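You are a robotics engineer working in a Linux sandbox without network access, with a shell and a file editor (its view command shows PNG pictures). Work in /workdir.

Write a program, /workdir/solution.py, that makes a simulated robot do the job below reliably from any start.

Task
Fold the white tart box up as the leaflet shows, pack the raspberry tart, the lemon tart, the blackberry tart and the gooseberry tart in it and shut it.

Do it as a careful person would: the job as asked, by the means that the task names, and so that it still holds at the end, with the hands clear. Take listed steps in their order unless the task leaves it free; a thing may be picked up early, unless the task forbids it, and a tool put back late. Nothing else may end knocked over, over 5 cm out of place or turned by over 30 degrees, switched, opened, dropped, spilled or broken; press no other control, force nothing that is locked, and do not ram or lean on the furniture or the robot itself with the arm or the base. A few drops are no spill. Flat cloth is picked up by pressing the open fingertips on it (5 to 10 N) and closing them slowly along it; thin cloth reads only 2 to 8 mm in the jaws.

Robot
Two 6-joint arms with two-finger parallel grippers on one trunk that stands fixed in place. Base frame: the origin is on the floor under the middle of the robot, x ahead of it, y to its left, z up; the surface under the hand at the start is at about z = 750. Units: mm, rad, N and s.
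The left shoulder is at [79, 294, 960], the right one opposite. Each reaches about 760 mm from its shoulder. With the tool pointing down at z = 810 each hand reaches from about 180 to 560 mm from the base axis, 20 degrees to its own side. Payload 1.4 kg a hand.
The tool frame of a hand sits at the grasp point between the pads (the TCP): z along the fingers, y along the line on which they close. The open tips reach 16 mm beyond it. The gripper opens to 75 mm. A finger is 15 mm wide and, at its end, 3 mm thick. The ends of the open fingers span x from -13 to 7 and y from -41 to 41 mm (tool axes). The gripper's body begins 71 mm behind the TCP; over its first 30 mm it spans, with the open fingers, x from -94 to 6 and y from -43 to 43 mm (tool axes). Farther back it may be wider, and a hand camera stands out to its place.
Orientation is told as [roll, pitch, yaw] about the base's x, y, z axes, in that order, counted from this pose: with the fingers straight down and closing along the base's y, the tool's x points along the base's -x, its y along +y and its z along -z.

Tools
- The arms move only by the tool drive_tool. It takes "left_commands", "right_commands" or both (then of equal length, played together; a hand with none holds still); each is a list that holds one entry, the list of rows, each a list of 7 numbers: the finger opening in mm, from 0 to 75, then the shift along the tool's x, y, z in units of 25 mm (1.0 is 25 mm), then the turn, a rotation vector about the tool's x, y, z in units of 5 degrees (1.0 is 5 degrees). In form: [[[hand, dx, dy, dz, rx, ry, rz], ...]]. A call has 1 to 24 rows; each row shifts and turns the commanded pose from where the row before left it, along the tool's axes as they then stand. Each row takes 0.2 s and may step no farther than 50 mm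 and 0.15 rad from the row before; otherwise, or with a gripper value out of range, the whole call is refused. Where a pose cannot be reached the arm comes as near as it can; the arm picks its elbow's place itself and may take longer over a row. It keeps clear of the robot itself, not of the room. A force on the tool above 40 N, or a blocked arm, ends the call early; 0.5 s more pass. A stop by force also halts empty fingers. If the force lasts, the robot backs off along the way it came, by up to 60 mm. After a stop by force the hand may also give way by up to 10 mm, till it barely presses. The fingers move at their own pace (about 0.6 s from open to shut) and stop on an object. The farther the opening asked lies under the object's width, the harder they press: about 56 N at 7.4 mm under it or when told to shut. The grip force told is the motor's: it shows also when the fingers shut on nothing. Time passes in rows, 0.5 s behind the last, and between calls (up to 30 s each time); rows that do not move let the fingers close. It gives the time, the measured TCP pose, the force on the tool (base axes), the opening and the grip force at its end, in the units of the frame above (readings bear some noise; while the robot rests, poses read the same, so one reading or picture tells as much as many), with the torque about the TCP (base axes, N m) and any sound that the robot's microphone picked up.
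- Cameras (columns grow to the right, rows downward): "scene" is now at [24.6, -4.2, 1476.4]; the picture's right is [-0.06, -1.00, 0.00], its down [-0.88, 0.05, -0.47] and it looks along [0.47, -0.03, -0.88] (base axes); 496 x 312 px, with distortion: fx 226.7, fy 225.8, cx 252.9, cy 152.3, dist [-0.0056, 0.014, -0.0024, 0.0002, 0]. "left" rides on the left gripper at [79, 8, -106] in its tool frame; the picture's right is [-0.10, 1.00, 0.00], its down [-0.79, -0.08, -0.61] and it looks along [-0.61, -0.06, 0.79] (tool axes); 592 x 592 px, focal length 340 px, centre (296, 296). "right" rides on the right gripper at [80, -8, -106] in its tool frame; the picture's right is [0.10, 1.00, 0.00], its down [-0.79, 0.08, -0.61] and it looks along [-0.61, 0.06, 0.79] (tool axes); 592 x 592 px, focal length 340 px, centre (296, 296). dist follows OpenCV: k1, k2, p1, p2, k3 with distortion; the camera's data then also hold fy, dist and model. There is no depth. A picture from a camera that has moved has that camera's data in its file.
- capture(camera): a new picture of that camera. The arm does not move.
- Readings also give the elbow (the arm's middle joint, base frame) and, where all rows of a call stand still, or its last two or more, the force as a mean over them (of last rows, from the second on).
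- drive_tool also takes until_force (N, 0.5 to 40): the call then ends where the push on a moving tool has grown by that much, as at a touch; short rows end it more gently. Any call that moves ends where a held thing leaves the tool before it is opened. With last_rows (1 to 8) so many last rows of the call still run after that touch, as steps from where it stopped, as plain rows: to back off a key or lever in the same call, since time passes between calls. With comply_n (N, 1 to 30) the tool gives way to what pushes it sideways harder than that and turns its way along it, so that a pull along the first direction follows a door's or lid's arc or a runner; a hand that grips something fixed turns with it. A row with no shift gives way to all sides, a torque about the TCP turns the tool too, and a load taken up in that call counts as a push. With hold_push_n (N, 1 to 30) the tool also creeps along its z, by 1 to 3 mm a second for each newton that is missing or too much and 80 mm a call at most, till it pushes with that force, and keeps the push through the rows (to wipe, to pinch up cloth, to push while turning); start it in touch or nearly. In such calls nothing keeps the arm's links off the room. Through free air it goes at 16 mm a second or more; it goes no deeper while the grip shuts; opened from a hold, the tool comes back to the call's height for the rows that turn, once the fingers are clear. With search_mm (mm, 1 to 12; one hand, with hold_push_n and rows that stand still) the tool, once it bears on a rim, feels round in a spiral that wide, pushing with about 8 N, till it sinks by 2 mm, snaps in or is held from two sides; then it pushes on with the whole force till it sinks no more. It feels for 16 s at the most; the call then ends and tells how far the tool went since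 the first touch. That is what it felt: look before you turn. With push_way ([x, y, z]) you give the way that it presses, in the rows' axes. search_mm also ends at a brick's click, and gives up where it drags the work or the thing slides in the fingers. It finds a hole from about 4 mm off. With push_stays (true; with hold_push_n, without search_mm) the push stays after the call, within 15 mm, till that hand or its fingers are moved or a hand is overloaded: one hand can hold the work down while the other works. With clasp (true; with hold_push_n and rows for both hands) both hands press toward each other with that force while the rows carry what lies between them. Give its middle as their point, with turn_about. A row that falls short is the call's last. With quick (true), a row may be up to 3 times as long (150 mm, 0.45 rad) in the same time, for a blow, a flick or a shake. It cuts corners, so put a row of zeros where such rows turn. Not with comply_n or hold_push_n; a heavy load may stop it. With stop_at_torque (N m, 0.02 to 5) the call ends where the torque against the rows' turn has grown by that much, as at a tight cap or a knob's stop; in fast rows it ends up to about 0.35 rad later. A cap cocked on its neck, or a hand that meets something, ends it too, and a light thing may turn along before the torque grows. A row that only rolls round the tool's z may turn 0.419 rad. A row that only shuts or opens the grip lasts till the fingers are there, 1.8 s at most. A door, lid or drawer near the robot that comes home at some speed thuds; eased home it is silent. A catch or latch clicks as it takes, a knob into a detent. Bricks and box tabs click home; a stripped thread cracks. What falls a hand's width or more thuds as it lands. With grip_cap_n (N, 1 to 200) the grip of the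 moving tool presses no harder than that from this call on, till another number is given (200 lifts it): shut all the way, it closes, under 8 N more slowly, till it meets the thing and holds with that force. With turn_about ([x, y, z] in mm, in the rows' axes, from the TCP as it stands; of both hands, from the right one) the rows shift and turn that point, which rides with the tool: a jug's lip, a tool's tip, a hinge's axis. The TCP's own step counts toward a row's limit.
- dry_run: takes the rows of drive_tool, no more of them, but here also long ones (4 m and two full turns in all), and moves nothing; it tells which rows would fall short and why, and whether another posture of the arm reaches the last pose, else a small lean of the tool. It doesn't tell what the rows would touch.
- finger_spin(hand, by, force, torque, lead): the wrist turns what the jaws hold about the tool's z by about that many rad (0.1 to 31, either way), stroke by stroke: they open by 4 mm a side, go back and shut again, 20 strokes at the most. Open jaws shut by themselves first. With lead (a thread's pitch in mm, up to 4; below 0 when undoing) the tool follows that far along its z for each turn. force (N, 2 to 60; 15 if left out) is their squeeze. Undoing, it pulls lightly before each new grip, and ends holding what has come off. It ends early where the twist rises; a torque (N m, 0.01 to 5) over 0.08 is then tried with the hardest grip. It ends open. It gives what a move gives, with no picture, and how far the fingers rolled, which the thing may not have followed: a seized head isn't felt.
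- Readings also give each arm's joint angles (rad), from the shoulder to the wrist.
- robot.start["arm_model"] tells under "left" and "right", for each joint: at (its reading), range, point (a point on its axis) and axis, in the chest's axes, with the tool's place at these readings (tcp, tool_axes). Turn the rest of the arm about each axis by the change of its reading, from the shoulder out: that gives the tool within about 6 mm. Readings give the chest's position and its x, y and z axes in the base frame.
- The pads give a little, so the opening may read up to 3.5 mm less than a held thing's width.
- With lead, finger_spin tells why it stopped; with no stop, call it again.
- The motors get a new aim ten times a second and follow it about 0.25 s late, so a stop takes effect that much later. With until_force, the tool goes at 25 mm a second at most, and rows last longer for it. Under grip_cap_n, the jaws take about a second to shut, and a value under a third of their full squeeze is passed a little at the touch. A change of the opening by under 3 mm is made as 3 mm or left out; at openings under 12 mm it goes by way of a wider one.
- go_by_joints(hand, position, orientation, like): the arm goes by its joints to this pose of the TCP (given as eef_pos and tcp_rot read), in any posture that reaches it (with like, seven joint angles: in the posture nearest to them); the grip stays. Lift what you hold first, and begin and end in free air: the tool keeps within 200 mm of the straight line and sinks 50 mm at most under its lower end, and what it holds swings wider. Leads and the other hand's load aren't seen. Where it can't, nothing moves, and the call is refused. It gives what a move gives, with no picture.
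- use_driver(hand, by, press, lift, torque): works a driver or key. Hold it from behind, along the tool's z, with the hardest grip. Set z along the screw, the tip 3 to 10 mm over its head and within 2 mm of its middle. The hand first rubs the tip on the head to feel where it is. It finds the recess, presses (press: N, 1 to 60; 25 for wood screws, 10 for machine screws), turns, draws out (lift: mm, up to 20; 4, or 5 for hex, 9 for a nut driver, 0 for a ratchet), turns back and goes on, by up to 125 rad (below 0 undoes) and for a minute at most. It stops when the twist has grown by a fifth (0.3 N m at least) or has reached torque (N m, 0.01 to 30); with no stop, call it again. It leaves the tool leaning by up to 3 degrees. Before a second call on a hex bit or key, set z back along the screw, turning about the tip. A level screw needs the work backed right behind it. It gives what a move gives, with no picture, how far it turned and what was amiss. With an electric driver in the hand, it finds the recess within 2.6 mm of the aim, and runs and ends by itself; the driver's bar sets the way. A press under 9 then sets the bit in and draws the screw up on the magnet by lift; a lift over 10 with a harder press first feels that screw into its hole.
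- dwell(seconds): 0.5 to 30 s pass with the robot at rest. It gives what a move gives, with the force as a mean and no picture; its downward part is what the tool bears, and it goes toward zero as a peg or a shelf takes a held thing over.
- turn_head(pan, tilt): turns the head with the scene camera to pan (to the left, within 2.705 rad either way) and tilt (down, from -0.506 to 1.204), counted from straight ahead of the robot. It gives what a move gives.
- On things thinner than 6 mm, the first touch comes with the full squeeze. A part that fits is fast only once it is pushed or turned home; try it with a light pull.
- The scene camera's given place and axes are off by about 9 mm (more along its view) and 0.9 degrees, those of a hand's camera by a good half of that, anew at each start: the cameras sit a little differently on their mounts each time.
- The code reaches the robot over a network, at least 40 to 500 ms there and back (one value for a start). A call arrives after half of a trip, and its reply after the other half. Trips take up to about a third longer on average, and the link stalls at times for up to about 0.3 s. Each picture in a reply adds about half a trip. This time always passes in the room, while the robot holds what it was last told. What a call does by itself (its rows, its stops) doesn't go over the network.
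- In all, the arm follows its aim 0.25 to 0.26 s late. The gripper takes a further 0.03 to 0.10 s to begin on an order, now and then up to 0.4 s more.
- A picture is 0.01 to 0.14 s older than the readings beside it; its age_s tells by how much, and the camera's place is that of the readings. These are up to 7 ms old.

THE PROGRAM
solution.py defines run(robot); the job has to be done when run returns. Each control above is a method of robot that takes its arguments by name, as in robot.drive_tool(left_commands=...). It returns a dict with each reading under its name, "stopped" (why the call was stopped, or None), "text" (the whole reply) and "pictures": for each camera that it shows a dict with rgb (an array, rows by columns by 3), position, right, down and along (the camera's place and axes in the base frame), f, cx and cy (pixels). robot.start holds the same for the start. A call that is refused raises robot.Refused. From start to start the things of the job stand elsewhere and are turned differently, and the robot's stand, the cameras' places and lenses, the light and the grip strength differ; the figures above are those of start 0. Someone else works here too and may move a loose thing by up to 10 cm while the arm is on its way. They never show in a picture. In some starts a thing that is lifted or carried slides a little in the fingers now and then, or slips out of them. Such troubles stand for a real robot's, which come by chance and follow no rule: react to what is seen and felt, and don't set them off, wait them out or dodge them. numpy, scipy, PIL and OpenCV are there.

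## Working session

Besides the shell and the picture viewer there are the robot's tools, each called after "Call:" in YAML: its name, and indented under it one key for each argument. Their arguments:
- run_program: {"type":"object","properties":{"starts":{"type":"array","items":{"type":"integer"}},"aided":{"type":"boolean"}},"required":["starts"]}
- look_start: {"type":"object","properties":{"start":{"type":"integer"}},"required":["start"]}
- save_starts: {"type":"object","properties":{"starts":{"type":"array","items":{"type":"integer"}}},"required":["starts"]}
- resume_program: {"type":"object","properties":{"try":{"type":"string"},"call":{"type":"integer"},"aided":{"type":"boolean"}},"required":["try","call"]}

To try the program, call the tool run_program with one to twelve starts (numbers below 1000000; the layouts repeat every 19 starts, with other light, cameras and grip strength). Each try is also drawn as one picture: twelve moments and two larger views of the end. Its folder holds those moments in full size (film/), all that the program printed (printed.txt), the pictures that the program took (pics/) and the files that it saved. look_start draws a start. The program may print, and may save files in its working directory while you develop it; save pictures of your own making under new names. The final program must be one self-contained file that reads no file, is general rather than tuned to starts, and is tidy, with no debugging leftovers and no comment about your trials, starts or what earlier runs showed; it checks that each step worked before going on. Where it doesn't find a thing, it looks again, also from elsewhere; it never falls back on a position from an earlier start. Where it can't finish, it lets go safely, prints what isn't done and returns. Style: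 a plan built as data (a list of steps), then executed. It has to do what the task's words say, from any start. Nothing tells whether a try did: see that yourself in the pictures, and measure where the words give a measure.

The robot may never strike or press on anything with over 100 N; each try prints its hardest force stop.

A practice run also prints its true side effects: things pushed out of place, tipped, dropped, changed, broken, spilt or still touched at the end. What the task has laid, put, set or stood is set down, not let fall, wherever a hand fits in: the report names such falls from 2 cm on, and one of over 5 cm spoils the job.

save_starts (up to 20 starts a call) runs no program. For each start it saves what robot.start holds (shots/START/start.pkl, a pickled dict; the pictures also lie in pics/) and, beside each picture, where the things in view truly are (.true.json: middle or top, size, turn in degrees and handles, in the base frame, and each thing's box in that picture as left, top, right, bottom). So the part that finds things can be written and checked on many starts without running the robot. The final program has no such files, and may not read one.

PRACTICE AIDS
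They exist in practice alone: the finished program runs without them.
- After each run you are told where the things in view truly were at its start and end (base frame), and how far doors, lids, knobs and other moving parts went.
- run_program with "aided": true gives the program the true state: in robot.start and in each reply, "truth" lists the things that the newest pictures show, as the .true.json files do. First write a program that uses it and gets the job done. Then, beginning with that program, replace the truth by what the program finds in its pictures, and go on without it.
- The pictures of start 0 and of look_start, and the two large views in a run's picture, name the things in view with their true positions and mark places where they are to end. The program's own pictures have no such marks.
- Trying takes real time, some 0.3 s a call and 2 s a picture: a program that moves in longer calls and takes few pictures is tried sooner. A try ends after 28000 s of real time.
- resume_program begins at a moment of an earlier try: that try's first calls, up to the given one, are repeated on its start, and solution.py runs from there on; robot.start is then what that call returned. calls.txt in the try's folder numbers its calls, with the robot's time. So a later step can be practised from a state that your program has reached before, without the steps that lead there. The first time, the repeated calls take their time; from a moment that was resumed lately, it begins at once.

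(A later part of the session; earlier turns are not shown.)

Call:
run_program:
  starts: [15,20,21,30,31,32]
  aided: true

```text
start 15: the program ran to its end; ended at 1814 s after 695 calls; force stops 2, the hardest at 47 N; side effects: none; picture: runs/116_start15/film.png
truly, at the start (base frame, mm): white tart box middle [446.0, -288.0, 751.0], turned -176.0 degrees; raspberry tart middle [290.0, 58.0, 763.0], turned -29.0 degrees; white tart box inside top [446.0, -290.0, 753.0], turned -176.0 degrees; lemon tart middle [365.0, 16.0, 763.0], turned -29.0 degrees; blackberry tart middle [331.0, 133.0, 763.0], turned -29.0 degrees; gooseberry tart middle [406.0, 92.0, 763.0], turned -29.0 degrees; small baking sheet middle [348.0, 75.0, 755.0], turned -29.0 degrees; white tart box right side middle [335.0, -297.0, 751.0], turned to 0.0 degrees (shut 90.0, open 0.0); white tart box right front ear middle [326.0, -180.0, 751.0], turned to -0.0 degrees (shut 90.0, open 0.0); white tart box inner wall middle [433.0, -117.0, 751.0], turned to 0.0 degrees (shut 90.0, open 0.0); white tart box front wall middle [437.0, -173.0, 751.0], turned to -0.0 degrees (shut 90.0, open 0.0); white tart box wall top middle [435.0, -145.0, 751.0], turned to -0.0 degrees (shut 90.0, open 0.0); white tart box right back ear middle [344.0, -412.0, 751.0], turned to 0.0 degrees (shut 90.0, open 0.0); white tart box back wall middle [455.0, -404.0, 751.0], turned to -0.0 degrees (shut 90.0, open 0.0); white tart box left side middle [557.0, -280.0, 751.0], turned to 0.0 degrees (shut 90.0, open 0.0); white tart box left front ear middle [548.0, -163.0, 751.0], turned to -0.0 degrees (shut 90.0, open 0.0)
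truly, at the end (base frame, mm): white tart box middle [553.0, -113.0, 751.0], turned -175.0 degrees; raspberry tart middle [588.0, -112.0, 762.0], turned -8.0 degrees; white tart box inside top [554.0, -115.0, 753.0], turned -175.0 degrees; lemon tart middle [518.0, -114.0, 762.0], turned -9.0 degrees; blackberry tart middle [580.0, -54.0, 762.0], turned -7.0 degrees; gooseberry tart middle [516.0, -59.0, 762.0], turned -7.0 degrees; white tart box right lid wing middle [482.0, -199.0, 872.0], turned to 100.4 degrees (shut 90.0, open 0.0); white tart box right back ear middle [502.0, -207.0, 775.0], turned to 88.2 degrees (shut 90.0, open 0.0); white tart box lid middle [561.0, -211.0, 874.0], turned to 53.2 degrees (shut 90.0, open 0.0); white tart box lid flap middle [558.0, -170.0, 966.0], turned to 47.4 degrees (shut 90.0, open 0.0); small baking sheet middle [348.0, 75.0, 755.0], turned -29.0 degrees; white tart box right side middle [468.0, -120.0, 776.0], turned to 91.3 degrees (shut 90.0, open 0.0); white tart box back wall middle [562.0, -220.0, 771.0], turned to 52.3 degrees (shut 90.0, open 0.0)
truly, parts that move: white tart box right side turns from 90 (shut) to 0 (open) degrees: 0 at the start, 0 to 148.6 on the way, 91.3 at the end; white tart box right front ear turns from 90 (shut) to 0 (open) degrees: -0 at the start, -29.3 to 139.6 on the way, 89.6 at the end; white tart box inner wall turns from 90 (shut) to 0 (open) degrees: 0 at the start, 0 to 108.5 on the way, 97.5 at the end; white tart box front wall turns from 90 (shut) to 0 (open) degrees: -0 at the start, -1.7 to 90.6 on the way, 89.5 at the end; white tart box wall top turns from 90 (shut) to 0 (open) degrees: -0 at the start, -0.2 to 107.4 on the way, 81.6 at the end; white tart box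 right back ear turns from 90 (shut) to 0 (open) degrees: 0 at the start, -29.9 to 148.4 on the way, 88.2 at the end; white tart box back wall turns from 90 (shut) to 0 (open) degrees: -0 at the start, -2 to 90.5 on the way, 52.3 at the end; white tart box left side turns from 90 (shut) to 0 (open) degrees: 0 at the start, 0 to 150.7 on the way, 89.2 at the end
stand one side up: stopped in row 13 (right hand): the force on the tool passed its limit at 40 N (the readings are from after the stop); the commanded pose is now the measured one
lock the inner wall: the left hand cannot reach far enough
pack the blackberry tart: the blackberry tart has moved
shut the lid: the flap is not inside the front wall
shut the lid: the box is not where it should be
shut the lid: a wing has caught on the box
shut the lid: a wing has caught on the box
shut the lid: a wing has caught on the box
Not done: shut the lid

start 20: the program ran to its end; ended at 1906 s after 694 calls; force stops 2, the hardest at 40 N; side effects: none; picture: runs/116_start20/film.png
truly, at the start (base frame, mm): white tart box middle [386.0, -235.0, 751.0], turned -152.0 degrees; raspberry tart middle [450.0, 44.0, 763.0], turned 65.0 degrees; white tart box inside top [387.0, -237.0, 753.0], turned -152.0 degrees; lemon tart middle [486.0, 122.0, 763.0], turned 65.0 degrees; blackberry tart middle [372.0, 80.0, 763.0], turned 65.0 degrees; gooseberry tart middle [408.0, 158.0, 763.0], turned 65.0 degrees; white tart box front wall middle [331.0, -133.0, 751.0], turned to -0.0 degrees (shut 90.0, open 0.0); white tart box wall top middle [318.0, -108.0, 751.0], turned to -0.0 degrees (shut 90.0, open 0.0); white tart box inner wall middle [305.0, -84.0, 751.0], turned to 0.0 degrees (shut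 90.0, open 0.0); white tart box right front ear middle [233.0, -184.0, 751.0], turned to -0.0 degrees (shut 90.0, open 0.0); white tart box right side middle [288.0, -288.0, 751.0], turned to 0.0 degrees (shut 90.0, open 0.0); white tart box left front ear middle [429.0, -79.0, 751.0], turned to -0.0 degrees (shut 90.0, open 0.0); white tart box left side middle [484.0, -183.0, 751.0], turned to 0.0 degrees (shut 90.0, open 0.0); white tart box back wall middle [441.0, -338.0, 751.0], turned to -0.0 degrees (shut 90.0, open 0.0); white tart box right back ear middle [343.0, -390.0, 751.0], turned to 0.0 degrees (shut 90.0, open 0.0); white tart box left back ear middle [539.0, -285.0, 751.0], turned to 0.0 degrees (shut 90.0, open 0.0)
truly, at the end (base frame, mm): white tart box middle [325.0, -111.0, 751.0], turned -165.0 degrees; white tart box inside top [325.0, -112.0, 753.0], turned -165.0 degrees; white tart box right back ear middle [291.0, -211.0, 775.0], turned to 89.5 degrees (shut 90.0, open 0.0); white tart box back wall middle [349.0, -200.0, 776.0], turned to 87.6 degrees (shut 90.0, open 0.0); white tart box right lid wing middle [250.0, -135.0, 778.0], turned to 99.8 degrees (shut 90.0, open 0.0); white tart box right side middle [242.0, -133.0, 776.0], turned to 91.4 degrees (shut 90.0, open 0.0); white tart box lid middle [327.0, -117.0, 797.0], turned to 94.6 degrees (shut 90.0, open 0.0); small baking sheet middle [429.0, 101.0, 755.0], turned 65.0 degrees; white tart box right front ear middle [247.0, -40.0, 775.0], turned to 89.6 degrees (shut 90.0, open 0.0); white tart box left side middle [408.0, -88.0, 776.0], turned to 90.5 degrees (shut 90.0, open 0.0); white tart box wall top middle [302.0, -25.0, 801.0], turned to 81.0 degrees (shut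 90.0, open 0.0); white tart box lid flap middle [304.0, -33.0, 774.0], turned to 85.2 degrees (shut 90.0, open 0.0); white tart box inner wall middle [303.0, -29.0, 777.0], turned to 98.0 degrees (shut 90.0, open 0.0); white tart box front wall middle [301.0, -22.0, 776.0], turned to 89.5 degrees (shut 90.0, open 0.0)
truly, parts that move: white tart box front wall turns from 90 (shut) to 0 (open) degrees: -0 at the start, -1.7 to 90.6 on the way, 89.5 at the end; white tart box wall top turns from 90 (shut) to 0 (open) degrees: -0 at the start, -0.2 to 115.8 on the way, 81 at the end; white tart box inner wall turns from 90 (shut) to 0 (open) degrees: 0 at the start, 0 to 110.6 on the way, 98 at the end; white tart box right front ear turns from 90 (shut) to 0 (open) degrees: -0 at the start, -28.2 to 139 on the way, 89.6 at the end; white tart box right side turns from 90 (shut) to 0 (open) degrees: 0 at the start, 0 to 148.3 on the way, 91.4 at the end; white tart box left front ear turns from 90 (shut) to 0 (open) degrees: -0 at the start, -32.6 to 138.8 on the way, 89.6 at the end; white tart box left side turns from 90 (shut) to 0 (open) degrees: 0 at the start, 0 to 149.3 on the way, 90.5 at the end; white tart box back wall turns from 90 (shut) to 0 (open) degrees: -0 at the start, -2.1 to 90.5 on the way, 87.6 at the end
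stand the other side up: stopped in row 1 (right hand): the force on the tool passed its limit at 40 N (the readings are from after the stop); the commanded pose is now the measured one
press the near wing in: stopped in row 15 (right hand): the force on the tool passed its limit at 40 N (the readings are from after the stop); the commanded pose is now the measured one
press the near wing in: the box is not where it should be
press the near wing in: the far side is not in the jaws
press the near wing in: the near side is not in the jaws
shut the lid: the lid does not lie level
shut the lid: the lid does not lie level
The box is folded, packed and shut.

start 21: the program ran to its end; ended at 2139 s after 713 calls; force stops 1, the hardest at 49 N; side effects: none; picture: runs/116_start21/film.png
truly, at the start (base frame, mm): white tart box middle [430.0, -143.0, 751.0], turned 162.0 degrees; raspberry tart middle [474.0, 174.0, 763.0], turned 87.0 degrees; white tart box inside top [429.0, -145.0, 753.0], turned 162.0 degrees; lemon tart middle [478.0, 260.0, 763.0], turned 87.0 degrees; blackberry tart middle [388.0, 179.0, 763.0], turned 87.0 degrees; gooseberry tart middle [392.0, 265.0, 763.0], turned 87.0 degrees; small baking sheet middle [433.0, 219.0, 755.0], turned 87.0 degrees; white tart box right side middle [324.0, -110.0, 751.0], turned to 0.0 degrees (shut 90.0, open 0.0); white tart box right front ear middle [359.0, 2.0, 751.0], turned to -0.0 degrees (shut 90.0, open 0.0); white tart box right back ear middle [289.0, -220.0, 751.0], turned to 0.0 degrees (shut 90.0, open 0.0); white tart box front wall middle [465.0, -32.0, 751.0], turned to -0.0 degrees (shut 90.0, open 0.0); white tart box back wall middle [395.0, -254.0, 751.0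], turned to -0.0 degrees (shut 90.0, open 0.0); white tart box wall top middle [473.0, -6.0, 751.0], turned to -0.0 degrees (shut 90.0, open 0.0); white tart box inner wall middle [481.0, 20.0, 751.0], turned to 0.0 degrees (shut 90.0, open 0.0); white tart box right lid wing middle [264.0, -333.0, 751.0], turned to 0.0 degrees (shut 90.0, open 0.0); white tart box left side middle [536.0, -177.0, 751.0], turned to 0.0 degrees (shut 90.0, open 0.0)
truly, at the end (base frame, mm): white tart box middle [301.0, -9.0, 751.0], turned -170.0 degrees; small baking sheet middle [433.0, 219.0, 755.0], turned 87.0 degrees; white tart box lid flap middle [286.0, 80.0, 850.0], turned to -26.2 degrees (shut 90.0, open 0.0); white tart box back wall middle [317.0, -101.0, 776.0], turned to 86.3 degrees (shut 90.0, open 0.0); white tart box wall top middle [286.0, 78.0, 801.0], turned to 82.0 degrees (shut 90.0, open 0.0); white tart box front wall middle [286.0, 82.0, 776.0], turned to 89.5 degrees (shut 90.0, open 0.0); white tart box inner wall middle [287.0, 75.0, 777.0], turned to 97.0 degrees (shut 90.0, open 0.0); white tart box right lid wing middle [223.0, -25.0, 801.0], turned to 97.9 degrees (shut 90.0, open 0.0); white tart box lid middle [303.0, -19.0, 819.0], turned to 81.2 degrees (shut 90.0, open 0.0); white tart box right side middle [216.0, -23.0, 776.0], turned to 90.5 degrees (shut 90.0, open 0.0)
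truly, parts that move: white tart box right side turns from 90 (shut) to 0 (open) degrees: 0 at the start, 0 to 148.9 on the way, 90.5 at the end; white tart box right front ear turns from 90 (shut) to 0 (open) degrees: -0 at the start, -31.1 to 138.6 on the way, 89.6 at the end; white tart box right back ear turns from 90 (shut) to 0 (open) degrees: 0 at the start, -31.7 to 149 on the way, 89.4 at the end; white tart box front wall turns from 90 (shut) to 0 (open) degrees: -0 at the start, -1.4 to 90.5 on the way, 89.5 at the end; white tart box back wall turns from 90 (shut) to 0 (open) degrees: -0 at the start, -2.1 to 90.5 on the way, 86.3 at the end; white tart box wall top turns from 90 (shut) to 0 (open) degrees: -0 at the start, -0.2 to 101.9 on the way, 82 at the end; white tart box inner wall turns from 90 (shut) to 0 (open) degrees: 0 at the start, 0 to 110.3 on the way, 97 at the end; white tart box right lid wing turns from 90 (shut) to 0 (open) degrees: 0 at the start, 0 to 166.8 on the way, 97.9 at the end
pack the gooseberry tart: the gooseberry tart has moved
pack the gooseberry tart: the box is not where it should be
shut the lid: the flap is not inside the front wall
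shut the lid: the box is not where it should be
shut the lid: the lid does not lie level
shut the lid: the lid does not lie level
shut the lid: the flap is not inside the front wall
Not done: shut the lid

start 30: the program ran to its end; ended at 1881 s after 662 calls; force stops 2, the hardest at 41 N; side effects: none; picture: runs/116_start30/film.png
truly, at the start (base frame, mm): white tart box middle [360.0, -307.0, 751.0], turned 162.0 degrees; raspberry tart middle [509.0, 110.0, 763.0], turned -177.0 degrees; white tart box inside top [360.0, -309.0, 753.0], turned 162.0 degrees; lemon tart middle [423.0, 105.0, 763.0], turned -177.0 degrees; blackberry tart middle [513.0, 24.0, 763.0], turned -177.0 degrees; gooseberry tart middle [427.0, 19.0, 763.0], turned -177.0 degrees; white tart box front wall middle [396.0, -196.0, 751.0], turned to -0.0 degrees (shut 90.0, open 0.0); white tart box wall top middle [404.0, -170.0, 751.0], turned to -0.0 degrees (shut 90.0, open 0.0); white tart box right front ear middle [291.0, -161.0, 751.0], turned to -0.0 degrees (shut 90.0, open 0.0); white tart box inner wall middle [413.0, -144.0, 751.0], turned to 0.0 degrees (shut 90.0, open 0.0); white tart box right side middle [255.0, -273.0, 751.0], turned to 0.0 degrees (shut 90.0, open 0.0); white tart box left front ear middle [502.0, -229.0, 751.0], turned to -0.0 degrees (shut 90.0, open 0.0); white tart box left side middle [466.0, -341.0, 751.0], turned to 0.0 degrees (shut 90.0, open 0.0); white tart box back wall middle [325.0, -418.0, 751.0], turned to -0.0 degrees (shut 90.0, open 0.0); white tart box right back ear middle [220.0, -383.0, 751.0], turned to 0.0 degrees (shut 90.0, open 0.0); small baking sheet middle [468.0, 65.0, 755.0], turned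 -177.0 degrees
truly, at the end (base frame, mm): white tart box middle [327.0, -84.0, 751.0], turned -173.0 degrees; white tart box right back ear middle [280.0, -179.0, 775.0], turned to 89.5 degrees (shut 90.0, open 0.0); white tart box back wall middle [338.0, -176.0, 776.0], turned to 87.5 degrees (shut 90.0, open 0.0); white tart box right lid wing middle [249.0, -97.0, 779.0], turned to 96.6 degrees (shut 90.0, open 0.0); white tart box right side middle [242.0, -94.0, 776.0], turned to 91.4 degrees (shut 90.0, open 0.0); white tart box lid middle [328.0, -91.0, 798.0], turned to 94.0 degrees (shut 90.0, open 0.0); white tart box left side middle [413.0, -74.0, 776.0], turned to 89.8 degrees (shut 90.0, open 0.0); small baking sheet middle [466.0, 98.0, 755.0], turned 172.0 degrees; white tart box wall top middle [317.0, 4.0, 801.0], turned to 80.6 degrees (shut 90.0, open 0.0); white tart box front wall middle [317.0, 7.0, 776.0], turned to 89.5 degrees (shut 90.0, open 0.0); white tart box right front ear middle [261.0, -3.0, 775.0], turned to 89.6 degrees (shut 90.0, open 0.0); white tart box lid flap middle [318.0, -4.0, 776.0], turned to 85.8 degrees (shut 90.0, open 0.0); white tart box inner wall middle [318.0, 0.0, 777.0], turned to 98.5 degrees (shut 90.0, open 0.0)
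truly, parts that move: white tart box front wall turns from 90 (shut) to 0 (open) degrees: -0 at the start, -1.7 to 90.5 on the way, 89.5 at the end; white tart box wall top turns from 90 (shut) to 0 (open) degrees: -0 at the start, -0.2 to 115.1 on the way, 80.6 at the end; white tart box right front ear turns from 90 (shut) to 0 (open) degrees: -0 at the start, -28.2 to 140 on the way, 89.6 at the end; white tart box inner wall turns from 90 (shut) to 0 (open) degrees: 0 at the start, 0 to 110.5 on the way, 98.5 at the end; white tart box right side turns from 90 (shut) to 0 (open) degrees: 0 at the start, 0 to 148.3 on the way, 91.4 at the end; white tart box left front ear turns from 90 (shut) to 0 (open) degrees: -0 at the start, -39.6 to 138.6 on the way, 89.6 at the end; white tart box left side turns from 90 (shut) to 0 (open) degrees: 0 at the start, 0 to 150.9 on the way, 89.8 at the end; white tart box back wall turns from 90 (shut) to 0 (open) degrees: -0 at the start, -2.1 to 90.5 on the way, 87.5 at the end
stand the other side up: stopped in row 6 (right hand): the force on the tool passed its limit at 40 N (the readings are from after the stop); the commanded pose is now the measured one
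pack the raspberry tart: the raspberry tart has moved
shut the lid: a wing has caught on the box
shut the lid: a wing has caught on the box
shut the lid: the flap is not inside the front wall
The box is folded, packed and shut.

start 31: the program ran to its end; ended at 1815 s after 606 calls; force stops 0; side effects: none; picture: runs/116_start31/film.png
truly, at the start (base frame, mm): white tart box middle [417.0, -142.0, 751.0], turned 159.0 degrees; raspberry tart middle [462.0, 159.0, 763.0], turned 96.0 degrees; white tart box inside top [417.0, -143.0, 753.0], turned 159.0 degrees; lemon tart middle [452.0, 244.0, 763.0], turned 96.0 degrees; blackberry tart middle [376.0, 149.0, 763.0], turned 96.0 degrees; gooseberry tart middle [367.0, 235.0, 763.0], turned 96.0 degrees; white tart box right side middle [313.0, -102.0, 751.0], turned to 0.0 degrees (shut 90.0, open 0.0); small baking sheet middle [414.0, 197.0, 755.0], turned 96.0 degrees; white tart box right front ear middle [355.0, 8.0, 751.0], turned to -0.0 degrees (shut 90.0, open 0.0); white tart box right back ear middle [272.0, -210.0, 751.0], turned to 0.0 degrees (shut 90.0, open 0.0); white tart box front wall middle [459.0, -33.0, 751.0], turned to -0.0 degrees (shut 90.0, open 0.0); white tart box wall top middle [469.0, -7.0, 751.0], turned to -0.0 degrees (shut 90.0, open 0.0); white tart box back wall middle [376.0, -250.0, 751.0], turned to -0.0 degrees (shut 90.0, open 0.0); white tart box inner wall middle [478.0, 19.0, 751.0], turned to 0.0 degrees (shut 90.0, open 0.0); white tart box left side middle [521.0, -181.0, 751.0], turned to 0.0 degrees (shut 90.0, open 0.0); white tart box left front ear middle [563.0, -71.0, 751.0], turned to -0.0 degrees (shut 90.0, open 0.0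)
truly, at the end (base frame, mm): white tart box middle [399.0, -131.0, 751.0], turned -157.0 degrees; raspberry tart middle [452.0, -133.0, 762.0], turned 101.0 degrees; white tart box inside top [400.0, -132.0, 753.0], turned -157.0 degrees; lemon tart middle [377.0, -164.0, 762.0], turned 97.0 degrees; blackberry tart middle [410.0, -75.0, 762.0], turned 116.0 degrees; gooseberry tart middle [346.0, -114.0, 762.0], turned 112.0 degrees; white tart box right lid wing middle [359.0, -238.0, 873.0], turned to 100.2 degrees (shut 90.0, open 0.0); white tart box right back ear middle [380.0, -235.0, 775.0], turned to 88.9 degrees (shut 90.0, open 0.0); white tart box lid middle [439.0, -225.0, 875.0], turned to 51.1 degrees (shut 90.0, open 0.0); white tart box lid flap middle [426.0, -195.0, 974.0], turned to 26.4 degrees (shut 90.0, open 0.0); white tart box right side middle [320.0, -164.0, 776.0], turned to 91.6 degrees (shut 90.0, open 0.0); small baking sheet middle [414.0, 197.0, 755.0], turned 96.0 degrees; white tart box back wall middle [441.0, -229.0, 771.0], turned to 52.0 degrees (shut 90.0, open 0.0); white tart box left lid wing middle [503.0, -177.0, 873.0], turned to 101.9 degrees (shut 90.0, open 0.0); white tart box left back ear middle [487.0, -190.0, 775.0], turned to 89.3 degrees (shut 90.0, open 0.0); white tart box wall top middle [365.0, -49.0, 801.0], turned to 80.0 degrees (shut 90.0, open 0.0)
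truly, parts that move: white tart box right side turns from 90 (shut) to 0 (open) degrees: 0 at the start, 0 to 147.3 on the way, 91.6 at the end; white tart box right front ear turns from 90 (shut) to 0 (open) degrees: -0 at the start, -26.6 to 139.1 on the way, 89.6 at the end; white tart box right back ear turns from 90 (shut) to 0 (open) degrees: 0 at the start, -27.1 to 150.1 on the way, 88.9 at the end; white tart box front wall turns from 90 (shut) to 0 (open) degrees: -0 at the start, -1.8 to 90.6 on the way, 89.5 at the end; white tart box wall top turns from 90 (shut) to 0 (open) degrees: -0 at the start, -0.2 to 109.8 on the way, 80 at the end; white tart box back wall turns from 90 (shut) to 0 (open) degrees: -0 at the start, -2.1 to 90.5 on the way, 52 at the end; white tart box inner wall turns from 90 (shut) to 0 (open) degrees: 0 at the start, 0 to 108 on the way, 99 at the end; white tart box left side turns from 90 (shut) to 0 (open) degrees: 0 at the start, 0 to 150.9 on the way, 91.6 at the end
shut the lid: the flap is not inside the front wall
shut the lid: the box is not where it should be
shut the lid: a wing has caught on the box
shut the lid: a wing has caught on the box
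shut the lid: a wing has caught on the box
Not done: shut the lid

start 32: the program ran to its end; ended at 1596 s after 585 calls; force stops 0; side effects: none; picture: runs/116_start32/film.png
truly, at the start (base frame, mm): white tart box middle [407.0, -90.0, 751.0], turned -174.0 degrees; raspberry tart middle [389.0, 283.0, 763.0], turned -57.0 degrees; white tart box inside top [407.0, -92.0, 753.0], turned -174.0 degrees; lemon tart middle [436.0, 210.0, 763.0], turned -57.0 degrees; blackberry tart middle [462.0, 329.0, 763.0], turned -57.0 degrees; gooseberry tart middle [508.0, 256.0, 763.0], turned -57.0 degrees; white tart box right front ear middle [285.0, 16.0, 751.0], turned to -0.0 degrees (shut 90.0, open 0.0); white tart box right side middle [296.0, -101.0, 751.0], turned to 0.0 degrees (shut 90.0, open 0.0); white tart box front wall middle [396.0, 26.0, 751.0], turned to -0.0 degrees (shut 90.0, open 0.0); white tart box wall top middle [393.0, 53.0, 751.0], turned to -0.0 degrees (shut 90.0, open 0.0); white tart box inner wall middle [390.0, 81.0, 751.0], turned to 0.0 degrees (shut 90.0, open 0.0); small baking sheet middle [449.0, 270.0, 755.0], turned -57.0 degrees; white tart box right back ear middle [308.0, -216.0, 751.0], turned to 0.0 degrees (shut 90.0, open 0.0); white tart box back wall middle [418.0, -206.0, 751.0], turned to -0.0 degrees (shut 90.0, open 0.0); white tart box left front ear middle [506.0, 38.0, 751.0], turned to -0.0 degrees (shut 90.0, open 0.0); white tart box left side middle [518.0, -79.0, 751.0], turned to 0.0 degrees (shut 90.0, open 0.0)
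truly, at the end (base frame, mm): white tart box middle [432.0, -126.0, 751.0], turned 169.0 degrees; gooseberry tart middle [402.0, -87.0, 762.0], turned -82.0 degrees; white tart box back wall middle [415.0, -217.0, 776.0], turned to 87.6 degrees (shut 90.0, open 0.0); small baking sheet middle [449.0, 270.0, 755.0], turned -57.0 degrees; white tart box right lid wing middle [353.0, -116.0, 778.0], turned to 97.7 degrees (shut 90.0, open 0.0); white tart box right side middle [347.0, -110.0, 776.0], turned to 91.4 degrees (shut 90.0, open 0.0); white tart box lid middle [430.0, -133.0, 797.0], turned to 94.5 degrees (shut 90.0, open 0.0); white tart box left side middle [517.0, -142.0, 776.0], turned to 89.6 degrees (shut 90.0, open 0.0); white tart box wall top middle [448.0, -39.0, 801.0], turned to 80.6 degrees (shut 90.0, open 0.0); white tart box lid flap middle [446.0, -47.0, 774.0], turned to 85.2 degrees (shut 90.0, open 0.0); white tart box inner wall middle [447.0, -43.0, 777.0], turned to 98.5 degrees (shut 90.0, open 0.0); white tart box front wall middle [449.0, -36.0, 776.0], turned to 89.5 degrees (shut 90.0, open 0.0)
truly, parts that move: white tart box right front ear turns from 90 (shut) to 0 (open) degrees: -0 at the start, -27.8 to 139.3 on the way, 89.6 at the end; white tart box right side turns from 90 (shut) to 0 (open) degrees: 0 at the start, 0 to 148 on the way, 91.4 at the end; white tart box front wall turns from 90 (shut) to 0 (open) degrees: -0 at the start, -2.2 to 90.5 on the way, 89.5 at the end; white tart box wall top turns from 90 (shut) to 0 (open) degrees: -0 at the start, -0.3 to 103.4 on the way, 80.6 at the end; white tart box inner wall turns from 90 (shut) to 0 (open) degrees: 0 at the start, 0 to 110.4 on the way, 98.5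 at the end; white tart box right back ear turns from 90 (shut) to 0 (open) degrees: 0 at the start, -27.8 to 149.1 on the way, 89.5 at the end; white tart box back wall turns from 90 (shut) to 0 (open) degrees: -0 at the start, -3.2 to 90.5 on the way, 87.6 at the end; white tart box left front ear turns from 90 (shut) to 0 (open) degrees: -0 at the start, -39 to 140.2 on the way, 89.6 at the end
The box is folded, packed and shut.
```

```bash
cd /workdir; for s in 15 31 21; do echo "--- $s"; n=$(grep -E '^== [0-9]+ shut the lid' runs/116_start$s/log.txt | sed -E 's/.*#([0-9]+) .*/\1/'); ./N 116/$s $n $((n+42)) | ./C | cut -c1-175; done
```

```text
--- 15
== 20 shut the lid #564 t1423 B[448,-170,-15] BW33 FL54 FWg89 LID-2
* best_place [455,-185,-17]->[530,-130,0] hint(410, -130, 0) worth[16,11,17,20] space27
* choose right comfort64 cost0 near side al0 lean0 f-1
#565 r g[-87,0,91] e[-1,2,-2] w56 G0 F[4,4,0]
= #566 hand r25 share0.93 len296 moved[1,5,0] err[8,-10,-2] cam[0,0,0]
#567 r g[-87,0,36] e[-2,2,0] w56 G0 F[0,0,2]
#568 r g[-87,0,36] e[-2,2,-2] w2 G56 F[-3,-3,0] B[449,-170,-16]
#569 r g[-27,44,36] e[-3,1,-1] w2 G55 F[-4,-5,0] B[520,-119,1]
#570 r g[-88,0,36] e[-3,1,-2] w2 G55 F[6,3,0] B[519,-119,1]
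#571 r g[-90,0,91] e[1,3,-3] w40 G0 F[0,0,-3]
#572 r g[-104,-60,113] e[-1,2,-2] w74 G0 F[6,2,0]
= #573 hand r45 share0.99 len1220 moved[-3,-3,-1] err[8,-14,-2] cam[0,0,0]
* choose left comfort34 cost9 at[0,61,100]
* choose right comfort11 cost5 at[-20,2,102]
* choose left comfort23 cost3 at[0,96,34]
* choose right comfort46 cost0 at[0,-97,38]
#575 r g[-294,-270,180] e[-1,4,1] w74 G0 F[0,2,0]
#576 l g[0,111,64] e[2,1,-1] w50 G0 F[-6,3,1]
= #577 hand r25 share0.96 len620 moved[-2,-5,1] err[6,-20,-1] cam[0,0,2]
#578 l g[0,96,34] e[0,1,0] w50 G0 F[-7,4,3] B[518,-124,2]
#580 r g[-32,-310,100] e[1,1,-3] w0 G39 F[-4,5,1] B[518,-125,2]
#582 r g[-12,-64,200] e[2,0,-4] w0 G39 F[0,-1,-3] BW90 LID12
#583 r g[-15,-24,168] e[1,1,0] w0 G39 F[-1,-1,4] LID31
#584 r g[-18,-6,129] e[1,2,1] w0 G39 F[0,-1,4] LID49
#585 r g[-20,2,102] e[1,3,1] w0 G39 F[-1,-1,4] LID64
#586 l g[0,141,54] e[2,0,-2] w50 G0 F[7,-1,-3]
#587 l g[0,57,161] e[-4,1,-4] w60 G0 F[-1,2,2]
= #588 hand r15 share0.88 len120 moved[-4,1,0] err[4,-13,-2] cam[0,0,0]
#589 l g[0,57,161] e[0,1,-4] w60 G0 F[6,-5,0]
#590 l g[0,57,161] e[1,0,-1] w60 G0 F[2,-1,-3]
#591 l g[0,62,111] e[1,0,3] w60 G0 F[0,0,4] FL58 LID70
#592 r g[-20,-28,132] e[7,1,0] w0 G39 F[0,1,-3]
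#593 r g[0,-132,68] e[2,1,0] w50 G0 F[-9,2,2] LID71
#594 r g[0,-97,38] e[0,0,-3] w50 G0 F[8,-3,-2] LID70
#595 l g[0,56,97] e[1,-10,12] w60 G0 F[-3,3,2] FL56 LID77
= #596 hand r10 share0.92 len192 moved[1,-3,-4] err[5,-16,-6] cam[0,1,3] FL=90/56
#597 l g[0,50,95] e[0,-18,16] w60 G0 F[-6,4,2] LID76
#598 l g[0,50,95] e[-3,-4,0] w60 G0 F[3,-3,0] LID83
#599 l g[0,50,95] e[-3,-4,1] w60 G0 F[-2,1,2] LID82
#601 l g[0,58,55] e[15,2,8] w74 G0 F[-4,4,6] B[521,-125,1] FL33 LID87
#602 r g[0,-132,68] e[1,0,-4] w50 G0 F[0,0,-3] FL32
#603 l g[0,61,100] e[0,12,-13] w74 G0 F[1,-2,-3] BW86 FL44 LID82
#604 l g[-326,522,180] e[3,1,1] w74 G0 F[3,1,1] B[521,-124,1] BW49 FL48 LID51
#606 r g[-276,-277,180] e[1,3,0] w75 G0 F[1,1,1]
--- 31
== 20 shut the lid #487 t1452 B[357,-86,22] BW33 FL58 LID-2 NW97
* choose left comfort51 cost0 at[0,61,100]
* choose right comfort13 cost5 at[-20,2,102]
* choose left comfort21 cost3 at[0,96,34]
* choose right comfort57 cost0 at[0,-97,38]
#488 r g[-243,-230,180] e[-5,2,1] w75 G0 F[2,-3,1]
#489 l g[0,111,64] e[-3,7,-2] w49 G0 F[0,1,4]
= #490 hand r25 share0.98 len692 moved[-1,-6,1] err[3,-11,3] cam[0,0,2]
#491 l g[0,96,34] e[0,5,-1] w49 G0 F[-1,3,4] B[360,-94,23]
#493 r g[-32,-309,101] e[-2,1,-2] w0 G43 F[-2,7,2] B[360,-95,23]
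#495 r g[-12,-64,200] e[-2,3,1] w0 G43 F[3,-4,-1] LID10
#496 r g[-15,-24,168] e[-3,2,1] w0 G43 F[2,-5,-1] LID29
#497 r g[-18,-6,129] e[-3,3,2] w0 G43 F[-1,-1,4] B[360,-95,22] LID47
#498 r g[-20,2,102] e[-3,4,2] w0 G44 F[0,-1,0] LID62
#499 l g[0,141,54] e[-1,2,2] w49 G0 F[0,-3,-4] BW90
#500 l g[0,56,160] e[0,2,2] w59 G0 F[-3,5,0]
= #501 hand r15 share1.00 len276 moved[2,7,-4] err[1,5,-1] cam[0,-1,-1]
#502 l g[0,56,160] e[0,2,2] w59 G0 F[-4,5,-2]
#503 l g[0,56,160] e[0,0,2] w59 G0 F[-4,5,-1]
#504 l g[0,56,160] e[1,0,0] w59 G0 F[-4,5,-1]
#505 l g[0,61,110] e[-2,4,-2] w59 G1 F[0,1,2] FL63 LID69
#506 r g[-20,-28,132] e[0,2,2] w0 G44 F[-1,1,-4]
#507 r g[0,-132,68] e[-2,3,1] w49 G0 F[-5,3,0] LID70
#508 r g[0,-97,38] e[-2,1,-1] w49 G0 F[6,-4,-3] B[359,-94,22] FL66 LID69
#509 l g[0,56,97] e[0,-3,3] w59 G1 F[-1,6,2] B[361,-94,20] BW86 FL91 LID74
= #510 hand r10 share0.98 len688 moved[7,-6,1] err[7,-3,2] cam[-2,2,1] BW=95/86 LID=66/74
#511 l g[0,50,95] e[0,-3,3] w59 G1 F[0,5,2] B[362,-93,19] BW85 FL123 LID75
#512 l g[0,50,95] e[2,-3,1] w59 G1 F[1,-3,0] FL122 LID74
#513 l g[0,50,95] e[2,-3,1] w59 G1 F[3,-3,-2] FL121
#515 l g[0,58,55] e[-1,-7,7] w75 G1 F[3,5,14] B[363,-95,19] BW87 FL102 LID85
#516 r g[0,-132,68] e[-2,2,0] w49 G0 F[1,0,-3] B[363,-96,19]
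#517 l g[0,61,100] e[-2,6,-5] w75 G0 F[3,-7,1] B[362,-95,19] BW85 FL69 LID75
#518 l g[54,512,180] e[0,0,2] w75 G0 F[4,-1,1] B[362,-94,19] BW49 LID49
#519 r g[-240,-232,180] e[-2,4,1] w74 G0 F[3,-2,1]
#521 r g[-153,-163,201] e[-4,2,-1] w74 G0 F[2,-2,2]
= #522 hand r45 share0.95 len764 moved[0,10,1] err[6,12,3] cam[0,0,3] BW=32/49 LID=68/49 FL=58/69
* see_lid [32,68,58]
!! shut the lid: the flap is not inside the front wall
#523 r g[-162,-170,204] e[-2,1,1] w74 G0 F[1,-1,0]
#524 r g[-181,-181,268] e[-1,1,0] w74 G0 F[-1,3,-3]
#525 r g[-245,-244,180] e[-1,3,0] w74 G0 F[0,0,1]
#527 r g[-153,-163,201] e[-3,1,0] w74 G0 F[2,-2,2]
= #528 hand r45 share0.96 len720 moved[-1,13,0] err[4,15,2] cam[0,0,2] BW=30/49 LID=68/49 FL=58/69
* choose left comfort21 cost0 at[0,61,100]
* choose right comfort29 cost0 at[-20,7,91]
* choose left comfort14 cost5 at[0,96,34]
* choose right comfort61 cost0 at[0,-97,38]
#529 r g[-243,-249,180] e[-1,2,0] w74 G0 F[-2,3,-2]
--- 21
== 20 shut the lid #557 t1655 B[322,-68,9] BW34 FL58 FWg88 LID-2
* choose left comfort50 cost0 at[0,61,100]
* choose right comfort23 cost4 at[-20,2,102]
* choose left comfort21 cost3 at[0,96,34]
* choose right comfort59 cost0 at[0,-97,38]
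#559 l g[0,111,64] e[-2,4,-2] w49 G0 F[0,0,3]
= #560 hand r25 share0.99 len620 moved[-16,-18,0] err[-5,-19,-1] cam[1,1,-2] BW=23/34
#561 l g[0,96,34] e[0,2,-1] w49 G0 F[0,3,4] B[323,-75,8]
#563 r g[-32,-309,102] e[0,-1,-4] w0 G42 F[0,1,1] B[323,-76,8]
#565 r g[-12,-64,200] e[2,-2,0] w0 G42 F[3,-4,0] BW61 LID9
#566 r g[-15,-24,168] e[1,-1,-2] w0 G42 F[-1,-2,4] LID29
#567 r g[-17,-6,129] e[1,0,1] w0 G42 F[0,0,4] BW90 LID47
#568 r g[-20,2,102] e[2,0,1] w0 G42 F[0,-2,4] FWg89 LID62
#569 l g[0,141,54] e[5,0,4] w49 G0 F[2,-2,-2]
#570 l g[0,56,160] e[-1,1,3] w59 G0 F[-3,4,-1]
= #571 hand r15 share0.98 len744 moved[31,-16,-1] err[25,-26,0] cam[-3,2,5]
#572 l g[0,56,160] e[0,1,2] w59 G0 F[-5,3,-1]
#573 l g[0,56,160] e[-1,2,1] w59 G0 F[-3,2,1]
#574 l g[0,56,160] e[0,0,0] w59 G0 F[-4,4,0]
#575 l g[0,62,110] e[-1,0,0] w59 G0 F[-1,-1,2] LID78
#576 r g[-20,-28,132] e[11,-4,6] w0 G42 F[0,0,-2]
#577 r g[0,-132,68] e[-2,-1,1] w49 G0 F[0,0,1]
#578 r g[0,-97,38] e[0,-2,-2] w49 G0 F[3,-1,-2]
#579 l g[0,56,97] e[6,-11,6] w59 G0 F[-2,2,2] LID80
? #580 locate failed r10
#581 l g[0,50,95] e[9,-14,9] w59 G0 F[-3,4,3] BW89
#582 l g[0,50,95] e[8,-6,2] w59 G0 F[2,-4,-1] BW90 LID82
#583 l g[0,50,95] e[6,-4,0] w59 G0 F[4,-5,0] LID83
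#585 l g[0,58,55] e[4,-17,2] w73 G0 F[0,-5,14] B[322,-75,8] BW88 FL-53 FWg88 LID93
#586 r g[0,-132,68] e[3,0,-1] w49 G0 F[1,1,-3] B[322,-74,8] FL-56 LID94
#587 l g[0,61,100] e[-2,12,-11] w74 G0 F[1,-1,-4] B[313,-50,9] BW87 FL-12 LID84
#588 l g[-52,513,180] e[3,-2,0] w74 G0 F[3,0,0]
#589 r g[-156,-280,180] e[3,2,-3] w74 G0 F[3,-1,-1]
#591 r g[-184,-72,190] e[2,-1,-2] w74 G0 F[2,0,2]
? #592 locate failed r45
#593 r g[-177,-72,204] e[-1,1,-1] w74 G0 F[2,2,2]
= #594 hand r45 share0.76 len496 moved[38,36,-1] err[57,60,-1] cam[0,0,-2] BW=49/87 LID=68/84 FL=58/-12
* see_lid [49,68,58]
!! shut the lid: the flap is not inside the front wall
#595 r g[-220,-106,199] e[1,0,-1] w74 G0 F[0,3,2]
#596 r g[-242,-107,263] e[2,0,-1] w74 G0 F[3,-3,-3]
#598 r g[-197,-386,180] e[0,1,-2] w74 G0 F[0,0,1]
```

```bash
cd /workdir; for r in 116/30 116/20 116/32 115/3 115/16; do echo "--- $r"; f=runs/${r/\//_start}/log.txt; n=$(grep -E '^== [0-9]+ shut the lid' $f | sed -E 's/.*#([0-9]+) .*/\1/'); ./N $r $n $((n+140)) | ./C | grep -E "^!!|see_lid|l g\[0,(5|6)[0-9],(1[01][0-9]|9[0-9]|5[0-9])\]|r g\[-?[0-9]+,(2|-6|7),|hand r1[05]" | cut -c1-150 | head -34; done
```

```text
--- 116/30
#523 r g[-18,-6,129] e[10,-1,17] w0 G44 F[-2,-7,9] B[351,-145,12] FWg88 LID41
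!! shut the lid: a wing has caught on the box
#546 r g[-17,-6,129] e[11,1,20] w0 G40 F[-3,-8,13] B[360,-134,15] FWg87 LID41
!! shut the lid: a wing has caught on the box
#578 r g[-18,-6,129] e[0,-1,1] w0 G44 F[-2,-2,3] FWg88 LID54
#579 r g[-20,2,102] e[0,0,1] w0 G44 F[-1,-1,4] LID66
#585 l g[0,63,112] e[1,1,0] w60 G0 F[0,0,2]
#589 l g[0,56,97] e[5,-11,10] w60 G0 F[-2,5,1] LID57
= #590 hand r10 share0.52 len328 moved[4,-3,1] err[-6,-2,1] cam[-1,1,3] LID=72/57 FL=90/53
#591 l g[0,50,95] e[4,-16,13] w60 G0 F[-3,5,2] LID54
#592 l g[0,50,95] e[4,-8,4] w60 G2 F[1,-5,1] B[347,-145,9] FL52 LID59
#593 l g[0,50,95] e[2,-9,3] w60 G2 F[2,-4,0]
#595 l g[0,58,55] e[7,-69,27] w73 G16 F[-3,9,29] B[354,-157,9]z789 BW85 FL80 LID75 NW97
#597 l g[0,61,100] e[8,-46,8] w75 G7 F[2,-7,10] B[350,-144,10] BW90 FL76 LID42
* see_lid [48,38,58]
!! shut the lid: the flap is not inside the front wall
#625 r g[-15,2,148] e[1,-1,2] w0 G43 F[0,0,1] LID60
#626 r g[-17,-6,129] e[4,0,7] w0 G44 F[1,0,2] LID61
#627 r g[-20,2,102] e[-1,-3,0] w0 G44 F[0,-1,2] BW85 LID71
= #630 hand r15 share1.00 len772 moved[0,-10,0] err[-9,-2,0] cam[0,1,3] NW=109/97
#633 l g[0,62,111] e[-1,2,-2] w60 G0 F[-3,2,2] FL57 LID75
#637 l g[0,56,97] e[1,-1,2] w60 G1 F[-4,6,2] B[324,-83,7] FL86 LID77
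= #638 hand r10 share1.00 len820 moved[4,-3,0] err[-8,-4,1] cam[-1,1,1] NW=109/97
#639 l g[0,50,95] e[1,-2,3] w60 G1 F[-5,7,1] B[326,-84,7] FL103 LID76
#640 l g[0,50,95] e[1,-2,2] w60 G1 F[-2,3,4] FL104
#641 l g[0,50,95] e[0,-1,0] w60 G1 F[-1,4,4] LID77
#643 l g[0,58,55] e[1,-1,-1] w71 G0 F[-3,4,1] B[327,-84,7] BW88 FL88 LID91
#645 l g[0,61,100] e[1,2,-5] w71 G0 F[3,-4,-1] BW87 FL87
* see_lid [91,88,94]
#653 l g[0,58,111] e[-1,2,0] w0 G41 F[-4,7,-1]
#654 l g[0,58,51] e[0,1,2] w0 G42 F[-1,1,2]
--- 116/20
#627 r g[-17,-6,129] e[-2,3,2] w0 G42 F[-1,-1,3] LID50
#628 r g[-20,2,102] e[-2,4,3] w0 G42 F[-1,-2,3] LID62
= #631 hand r15 share0.99 len592 moved[-5,0,0] err[3,9,4] cam[1,0,-2]
#633 l g[0,63,112] e[0,2,-1] w59 G0 F[0,0,4] FL59 LID67
#637 l g[0,56,97] e[0,-3,3] w59 G1 F[-2,7,2] B[326,-115,15] FL92 LID68
= #638 hand r10 share0.88 len472 moved[-3,1,-2] err[-2,6,2] cam[1,0,0]
#639 l g[0,50,95] e[1,-7,6] w59 G0 F[-2,7,2] BW89 FL107 LID69
#640 l g[0,50,95] e[2,-4,1] w59 G1 F[3,-2,-1] FL104 LID71
#641 l g[0,50,95] e[3,-2,1] w59 G1 F[3,-4,-1] FL102
#643 l g[0,58,55] e[1,5,-3] w74 G0 F[-2,5,2] B[326,-113,15] FL88 LID92
#645 l g[0,61,100] e[-2,10,-7] w74 G0 F[1,-4,-2]
* see_lid [93,82,100]
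#653 l g[0,58,111] e[-1,0,2] w0 G44 F[-3,6,-2]
#654 l g[0,58,51] e[-2,-1,1] w0 G44 F[0,0,1]
#655 l g[0,58,51] e[-1,-1,-2] w0 G44 F[-1,1,2] FL86 LID94
#657 l g[0,58,111] e[1,-3,-1] w0 G44 F[0,-1,-2]
* see_lid [93,82,100]
!! shut the lid: the lid does not lie level
#669 l g[0,58,111] e[-3,0,1] w0 G43 F[-2,9,-2]
#670 l g[0,58,51] e[-4,-1,0] w0 G44 F[0,2,2]
#671 l g[0,58,51] e[-4,-1,-3] w0 G44 F[-2,7,3] FL85 LID95
#673 l g[0,58,111] e[-3,-4,-3] w0 G44 F[-1,0,-2]
* see_lid [94,82,100]
!! shut the lid: the lid does not lie level
#685 l g[0,58,111] e[-3,0,1] w0 G40 F[-2,9,-2]
#686 l g[0,58,51] e[-4,-1,0] w0 G40 F[-1,1,3]
#687 l g[0,58,51] e[-4,-3,-3] w0 G40 F[-1,2,3]
#689 l g[0,58,111] e[-2,-5,-2] w0 G40 F[2,-2,-2]
* see_lid [94,82,100]
!! The box is folded, packed and shut.
--- 116/32
#553 r g[-18,-6,129] e[0,1,0] w0 G40 F[-2,0,4] LID49
#554 r g[-20,2,102] e[1,2,1] w0 G40 F[1,-1,4] LID62
= #557 hand r15 share1.00 len544 moved[4,0,-1] err[-13,-1,0] cam[0,0,2]
#559 l g[0,62,110] e[-4,2,-1] w60 G0 F[-3,1,2] BW89 FL59 LID73
#563 l g[0,56,97] e[-2,0,1] w60 G1 F[0,4,3] B[429,-125,-11] BW86 FL80 LID78
= #564 hand r10 share0.99 len616 moved[-1,-2,-1] err[-14,-1,1] cam[0,0,2] FL=90/80
#565 l g[0,50,95] e[-1,0,1] w60 G2 F[-7,8,2] B[430,-127,-11] FL98
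#567 l g[0,58,55] e[3,-4,2] w74 G0 F[-7,5,0] B[432,-126,-11] BW88 FL88 LID92
#569 l g[0,61,100] e[-1,-1,-2] w74 G0 F[8,-7,0] FL86 LID94
* see_lid [84,93,92]
* see_lid [86,93,92]
!! The box is folded, packed and shut.
--- 115/3
#510 r g[-18,-6,129] e[-1,1,1] w0 G40 F[2,0,2] BW90 LID48 NW90
#511 r g[-20,2,102] e[-2,1,2] w0 G39 F[0,-2,4] LID62
= #514 hand r15 share0.98 len716 moved[2,-3,0] err[1,-13,-2] cam[0,0,0]
#518 l g[0,62,111] e[-2,2,0] w59 G0 F[-2,1,3] FL62 LID71
#522 l g[0,56,97] e[-3,0,0] w59 G1 F[0,2,3] B[398,-78,-15] BW88 FL86 LID76
= #523 hand r10 share1.00 len780 moved[-5,5,0] err[-4,-7,-2] cam[1,-1,0]
#524 l g[0,50,95] e[4,-2,2] w59 G1 F[6,2,0] B[397,-78,-15] BW86 FL94 LID77
#525 l g[0,50,95] e[4,-1,0] w59 G1 F[1,3,-1] LID78
#526 l g[0,50,95] e[4,-1,0] w59 G1 F[2,1,-1]
#528 l g[0,58,55] e[1,-1,2] w74 G1 F[-6,3,1] B[398,-78,-16] BW87 FL88 LID92 NW89
#530 l g[0,61,100] e[0,2,-2] w74 G0 F[1,-1,-3]
* see_lid [91,89,92]
* see_lid [88,93,100]
!! The box is folded, packed and shut.
--- 115/16
#571 r g[-17,-6,129] e[2,3,-1] w0 G45 F[-2,-2,3] BW90 LID50
#572 r g[-20,2,102] e[2,2,0] w0 G45 F[-2,0,3] LID63
= #575 hand r15 share0.98 len656 moved[1,3,-2] err[-3,4,0] cam[0,0,1]
#579 l g[0,63,112] e[-4,3,-1] w60 G0 F[-1,0,2] FL58 LID68
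#583 l g[0,56,97] e[0,-1,2] w60 G1 F[-4,7,1] B[299,-102,-2] BW89 FL91 LID70
= #584 hand r10 share0.99 len700 moved[3,-3,-1] err[-1,-3,0] cam[-1,1,1]
#585 l g[0,50,95] e[-2,-3,3] w60 G1 F[-5,7,1] B[301,-102,-3] BW86 FL108 LID73
#586 l g[0,50,95] e[-2,-2,1] w60 G1 F[0,2,4] LID74
#587 l g[0,50,95] e[0,-1,1] w60 G1 F[-1,2,1]
#589 l g[0,58,55] e[0,3,-2] w74 G0 F[0,1,2] B[303,-101,-3] BW88 FL88 LID92
#591 l g[0,61,100] e[-2,5,-5] w74 G0 F[0,-2,-3] BW87
* see_lid [92,88,93]
#599 l g[0,58,111] e[0,0,-3] w0 G42 F[-4,6,-1]
#600 l g[0,58,51] e[-3,1,-2] w0 G41 F[0,1,2]
#601 l g[0,58,51] e[-2,1,-5] w0 G41 F[-2,2,4] FL84 LID95 WT82
#603 l g[0,58,111] e[-2,-4,-4] w0 G41 F[1,0,-3]
* see_lid [92,89,93]
!! The box is folded, packed and shut.
```

```bash
cd /workdir; python3 ov.py 116/15 577,588,596 500 && cp v/a.png v/a1.png && python3 ov.py 116/21 560,571,580 500 && cp v/a.png v/a2.png && python3 ov.py 116/31 490,501,510 500 && python3 -c "
import cv2,numpy as np
cv2.imwrite('v/a.png',np.vstack([cv2.imread(f'v/{n}.png') for n in ('a1','a2','a')]))" && echo OK
```

```text
580 Trouble('the box is not where it should be')
OK
```

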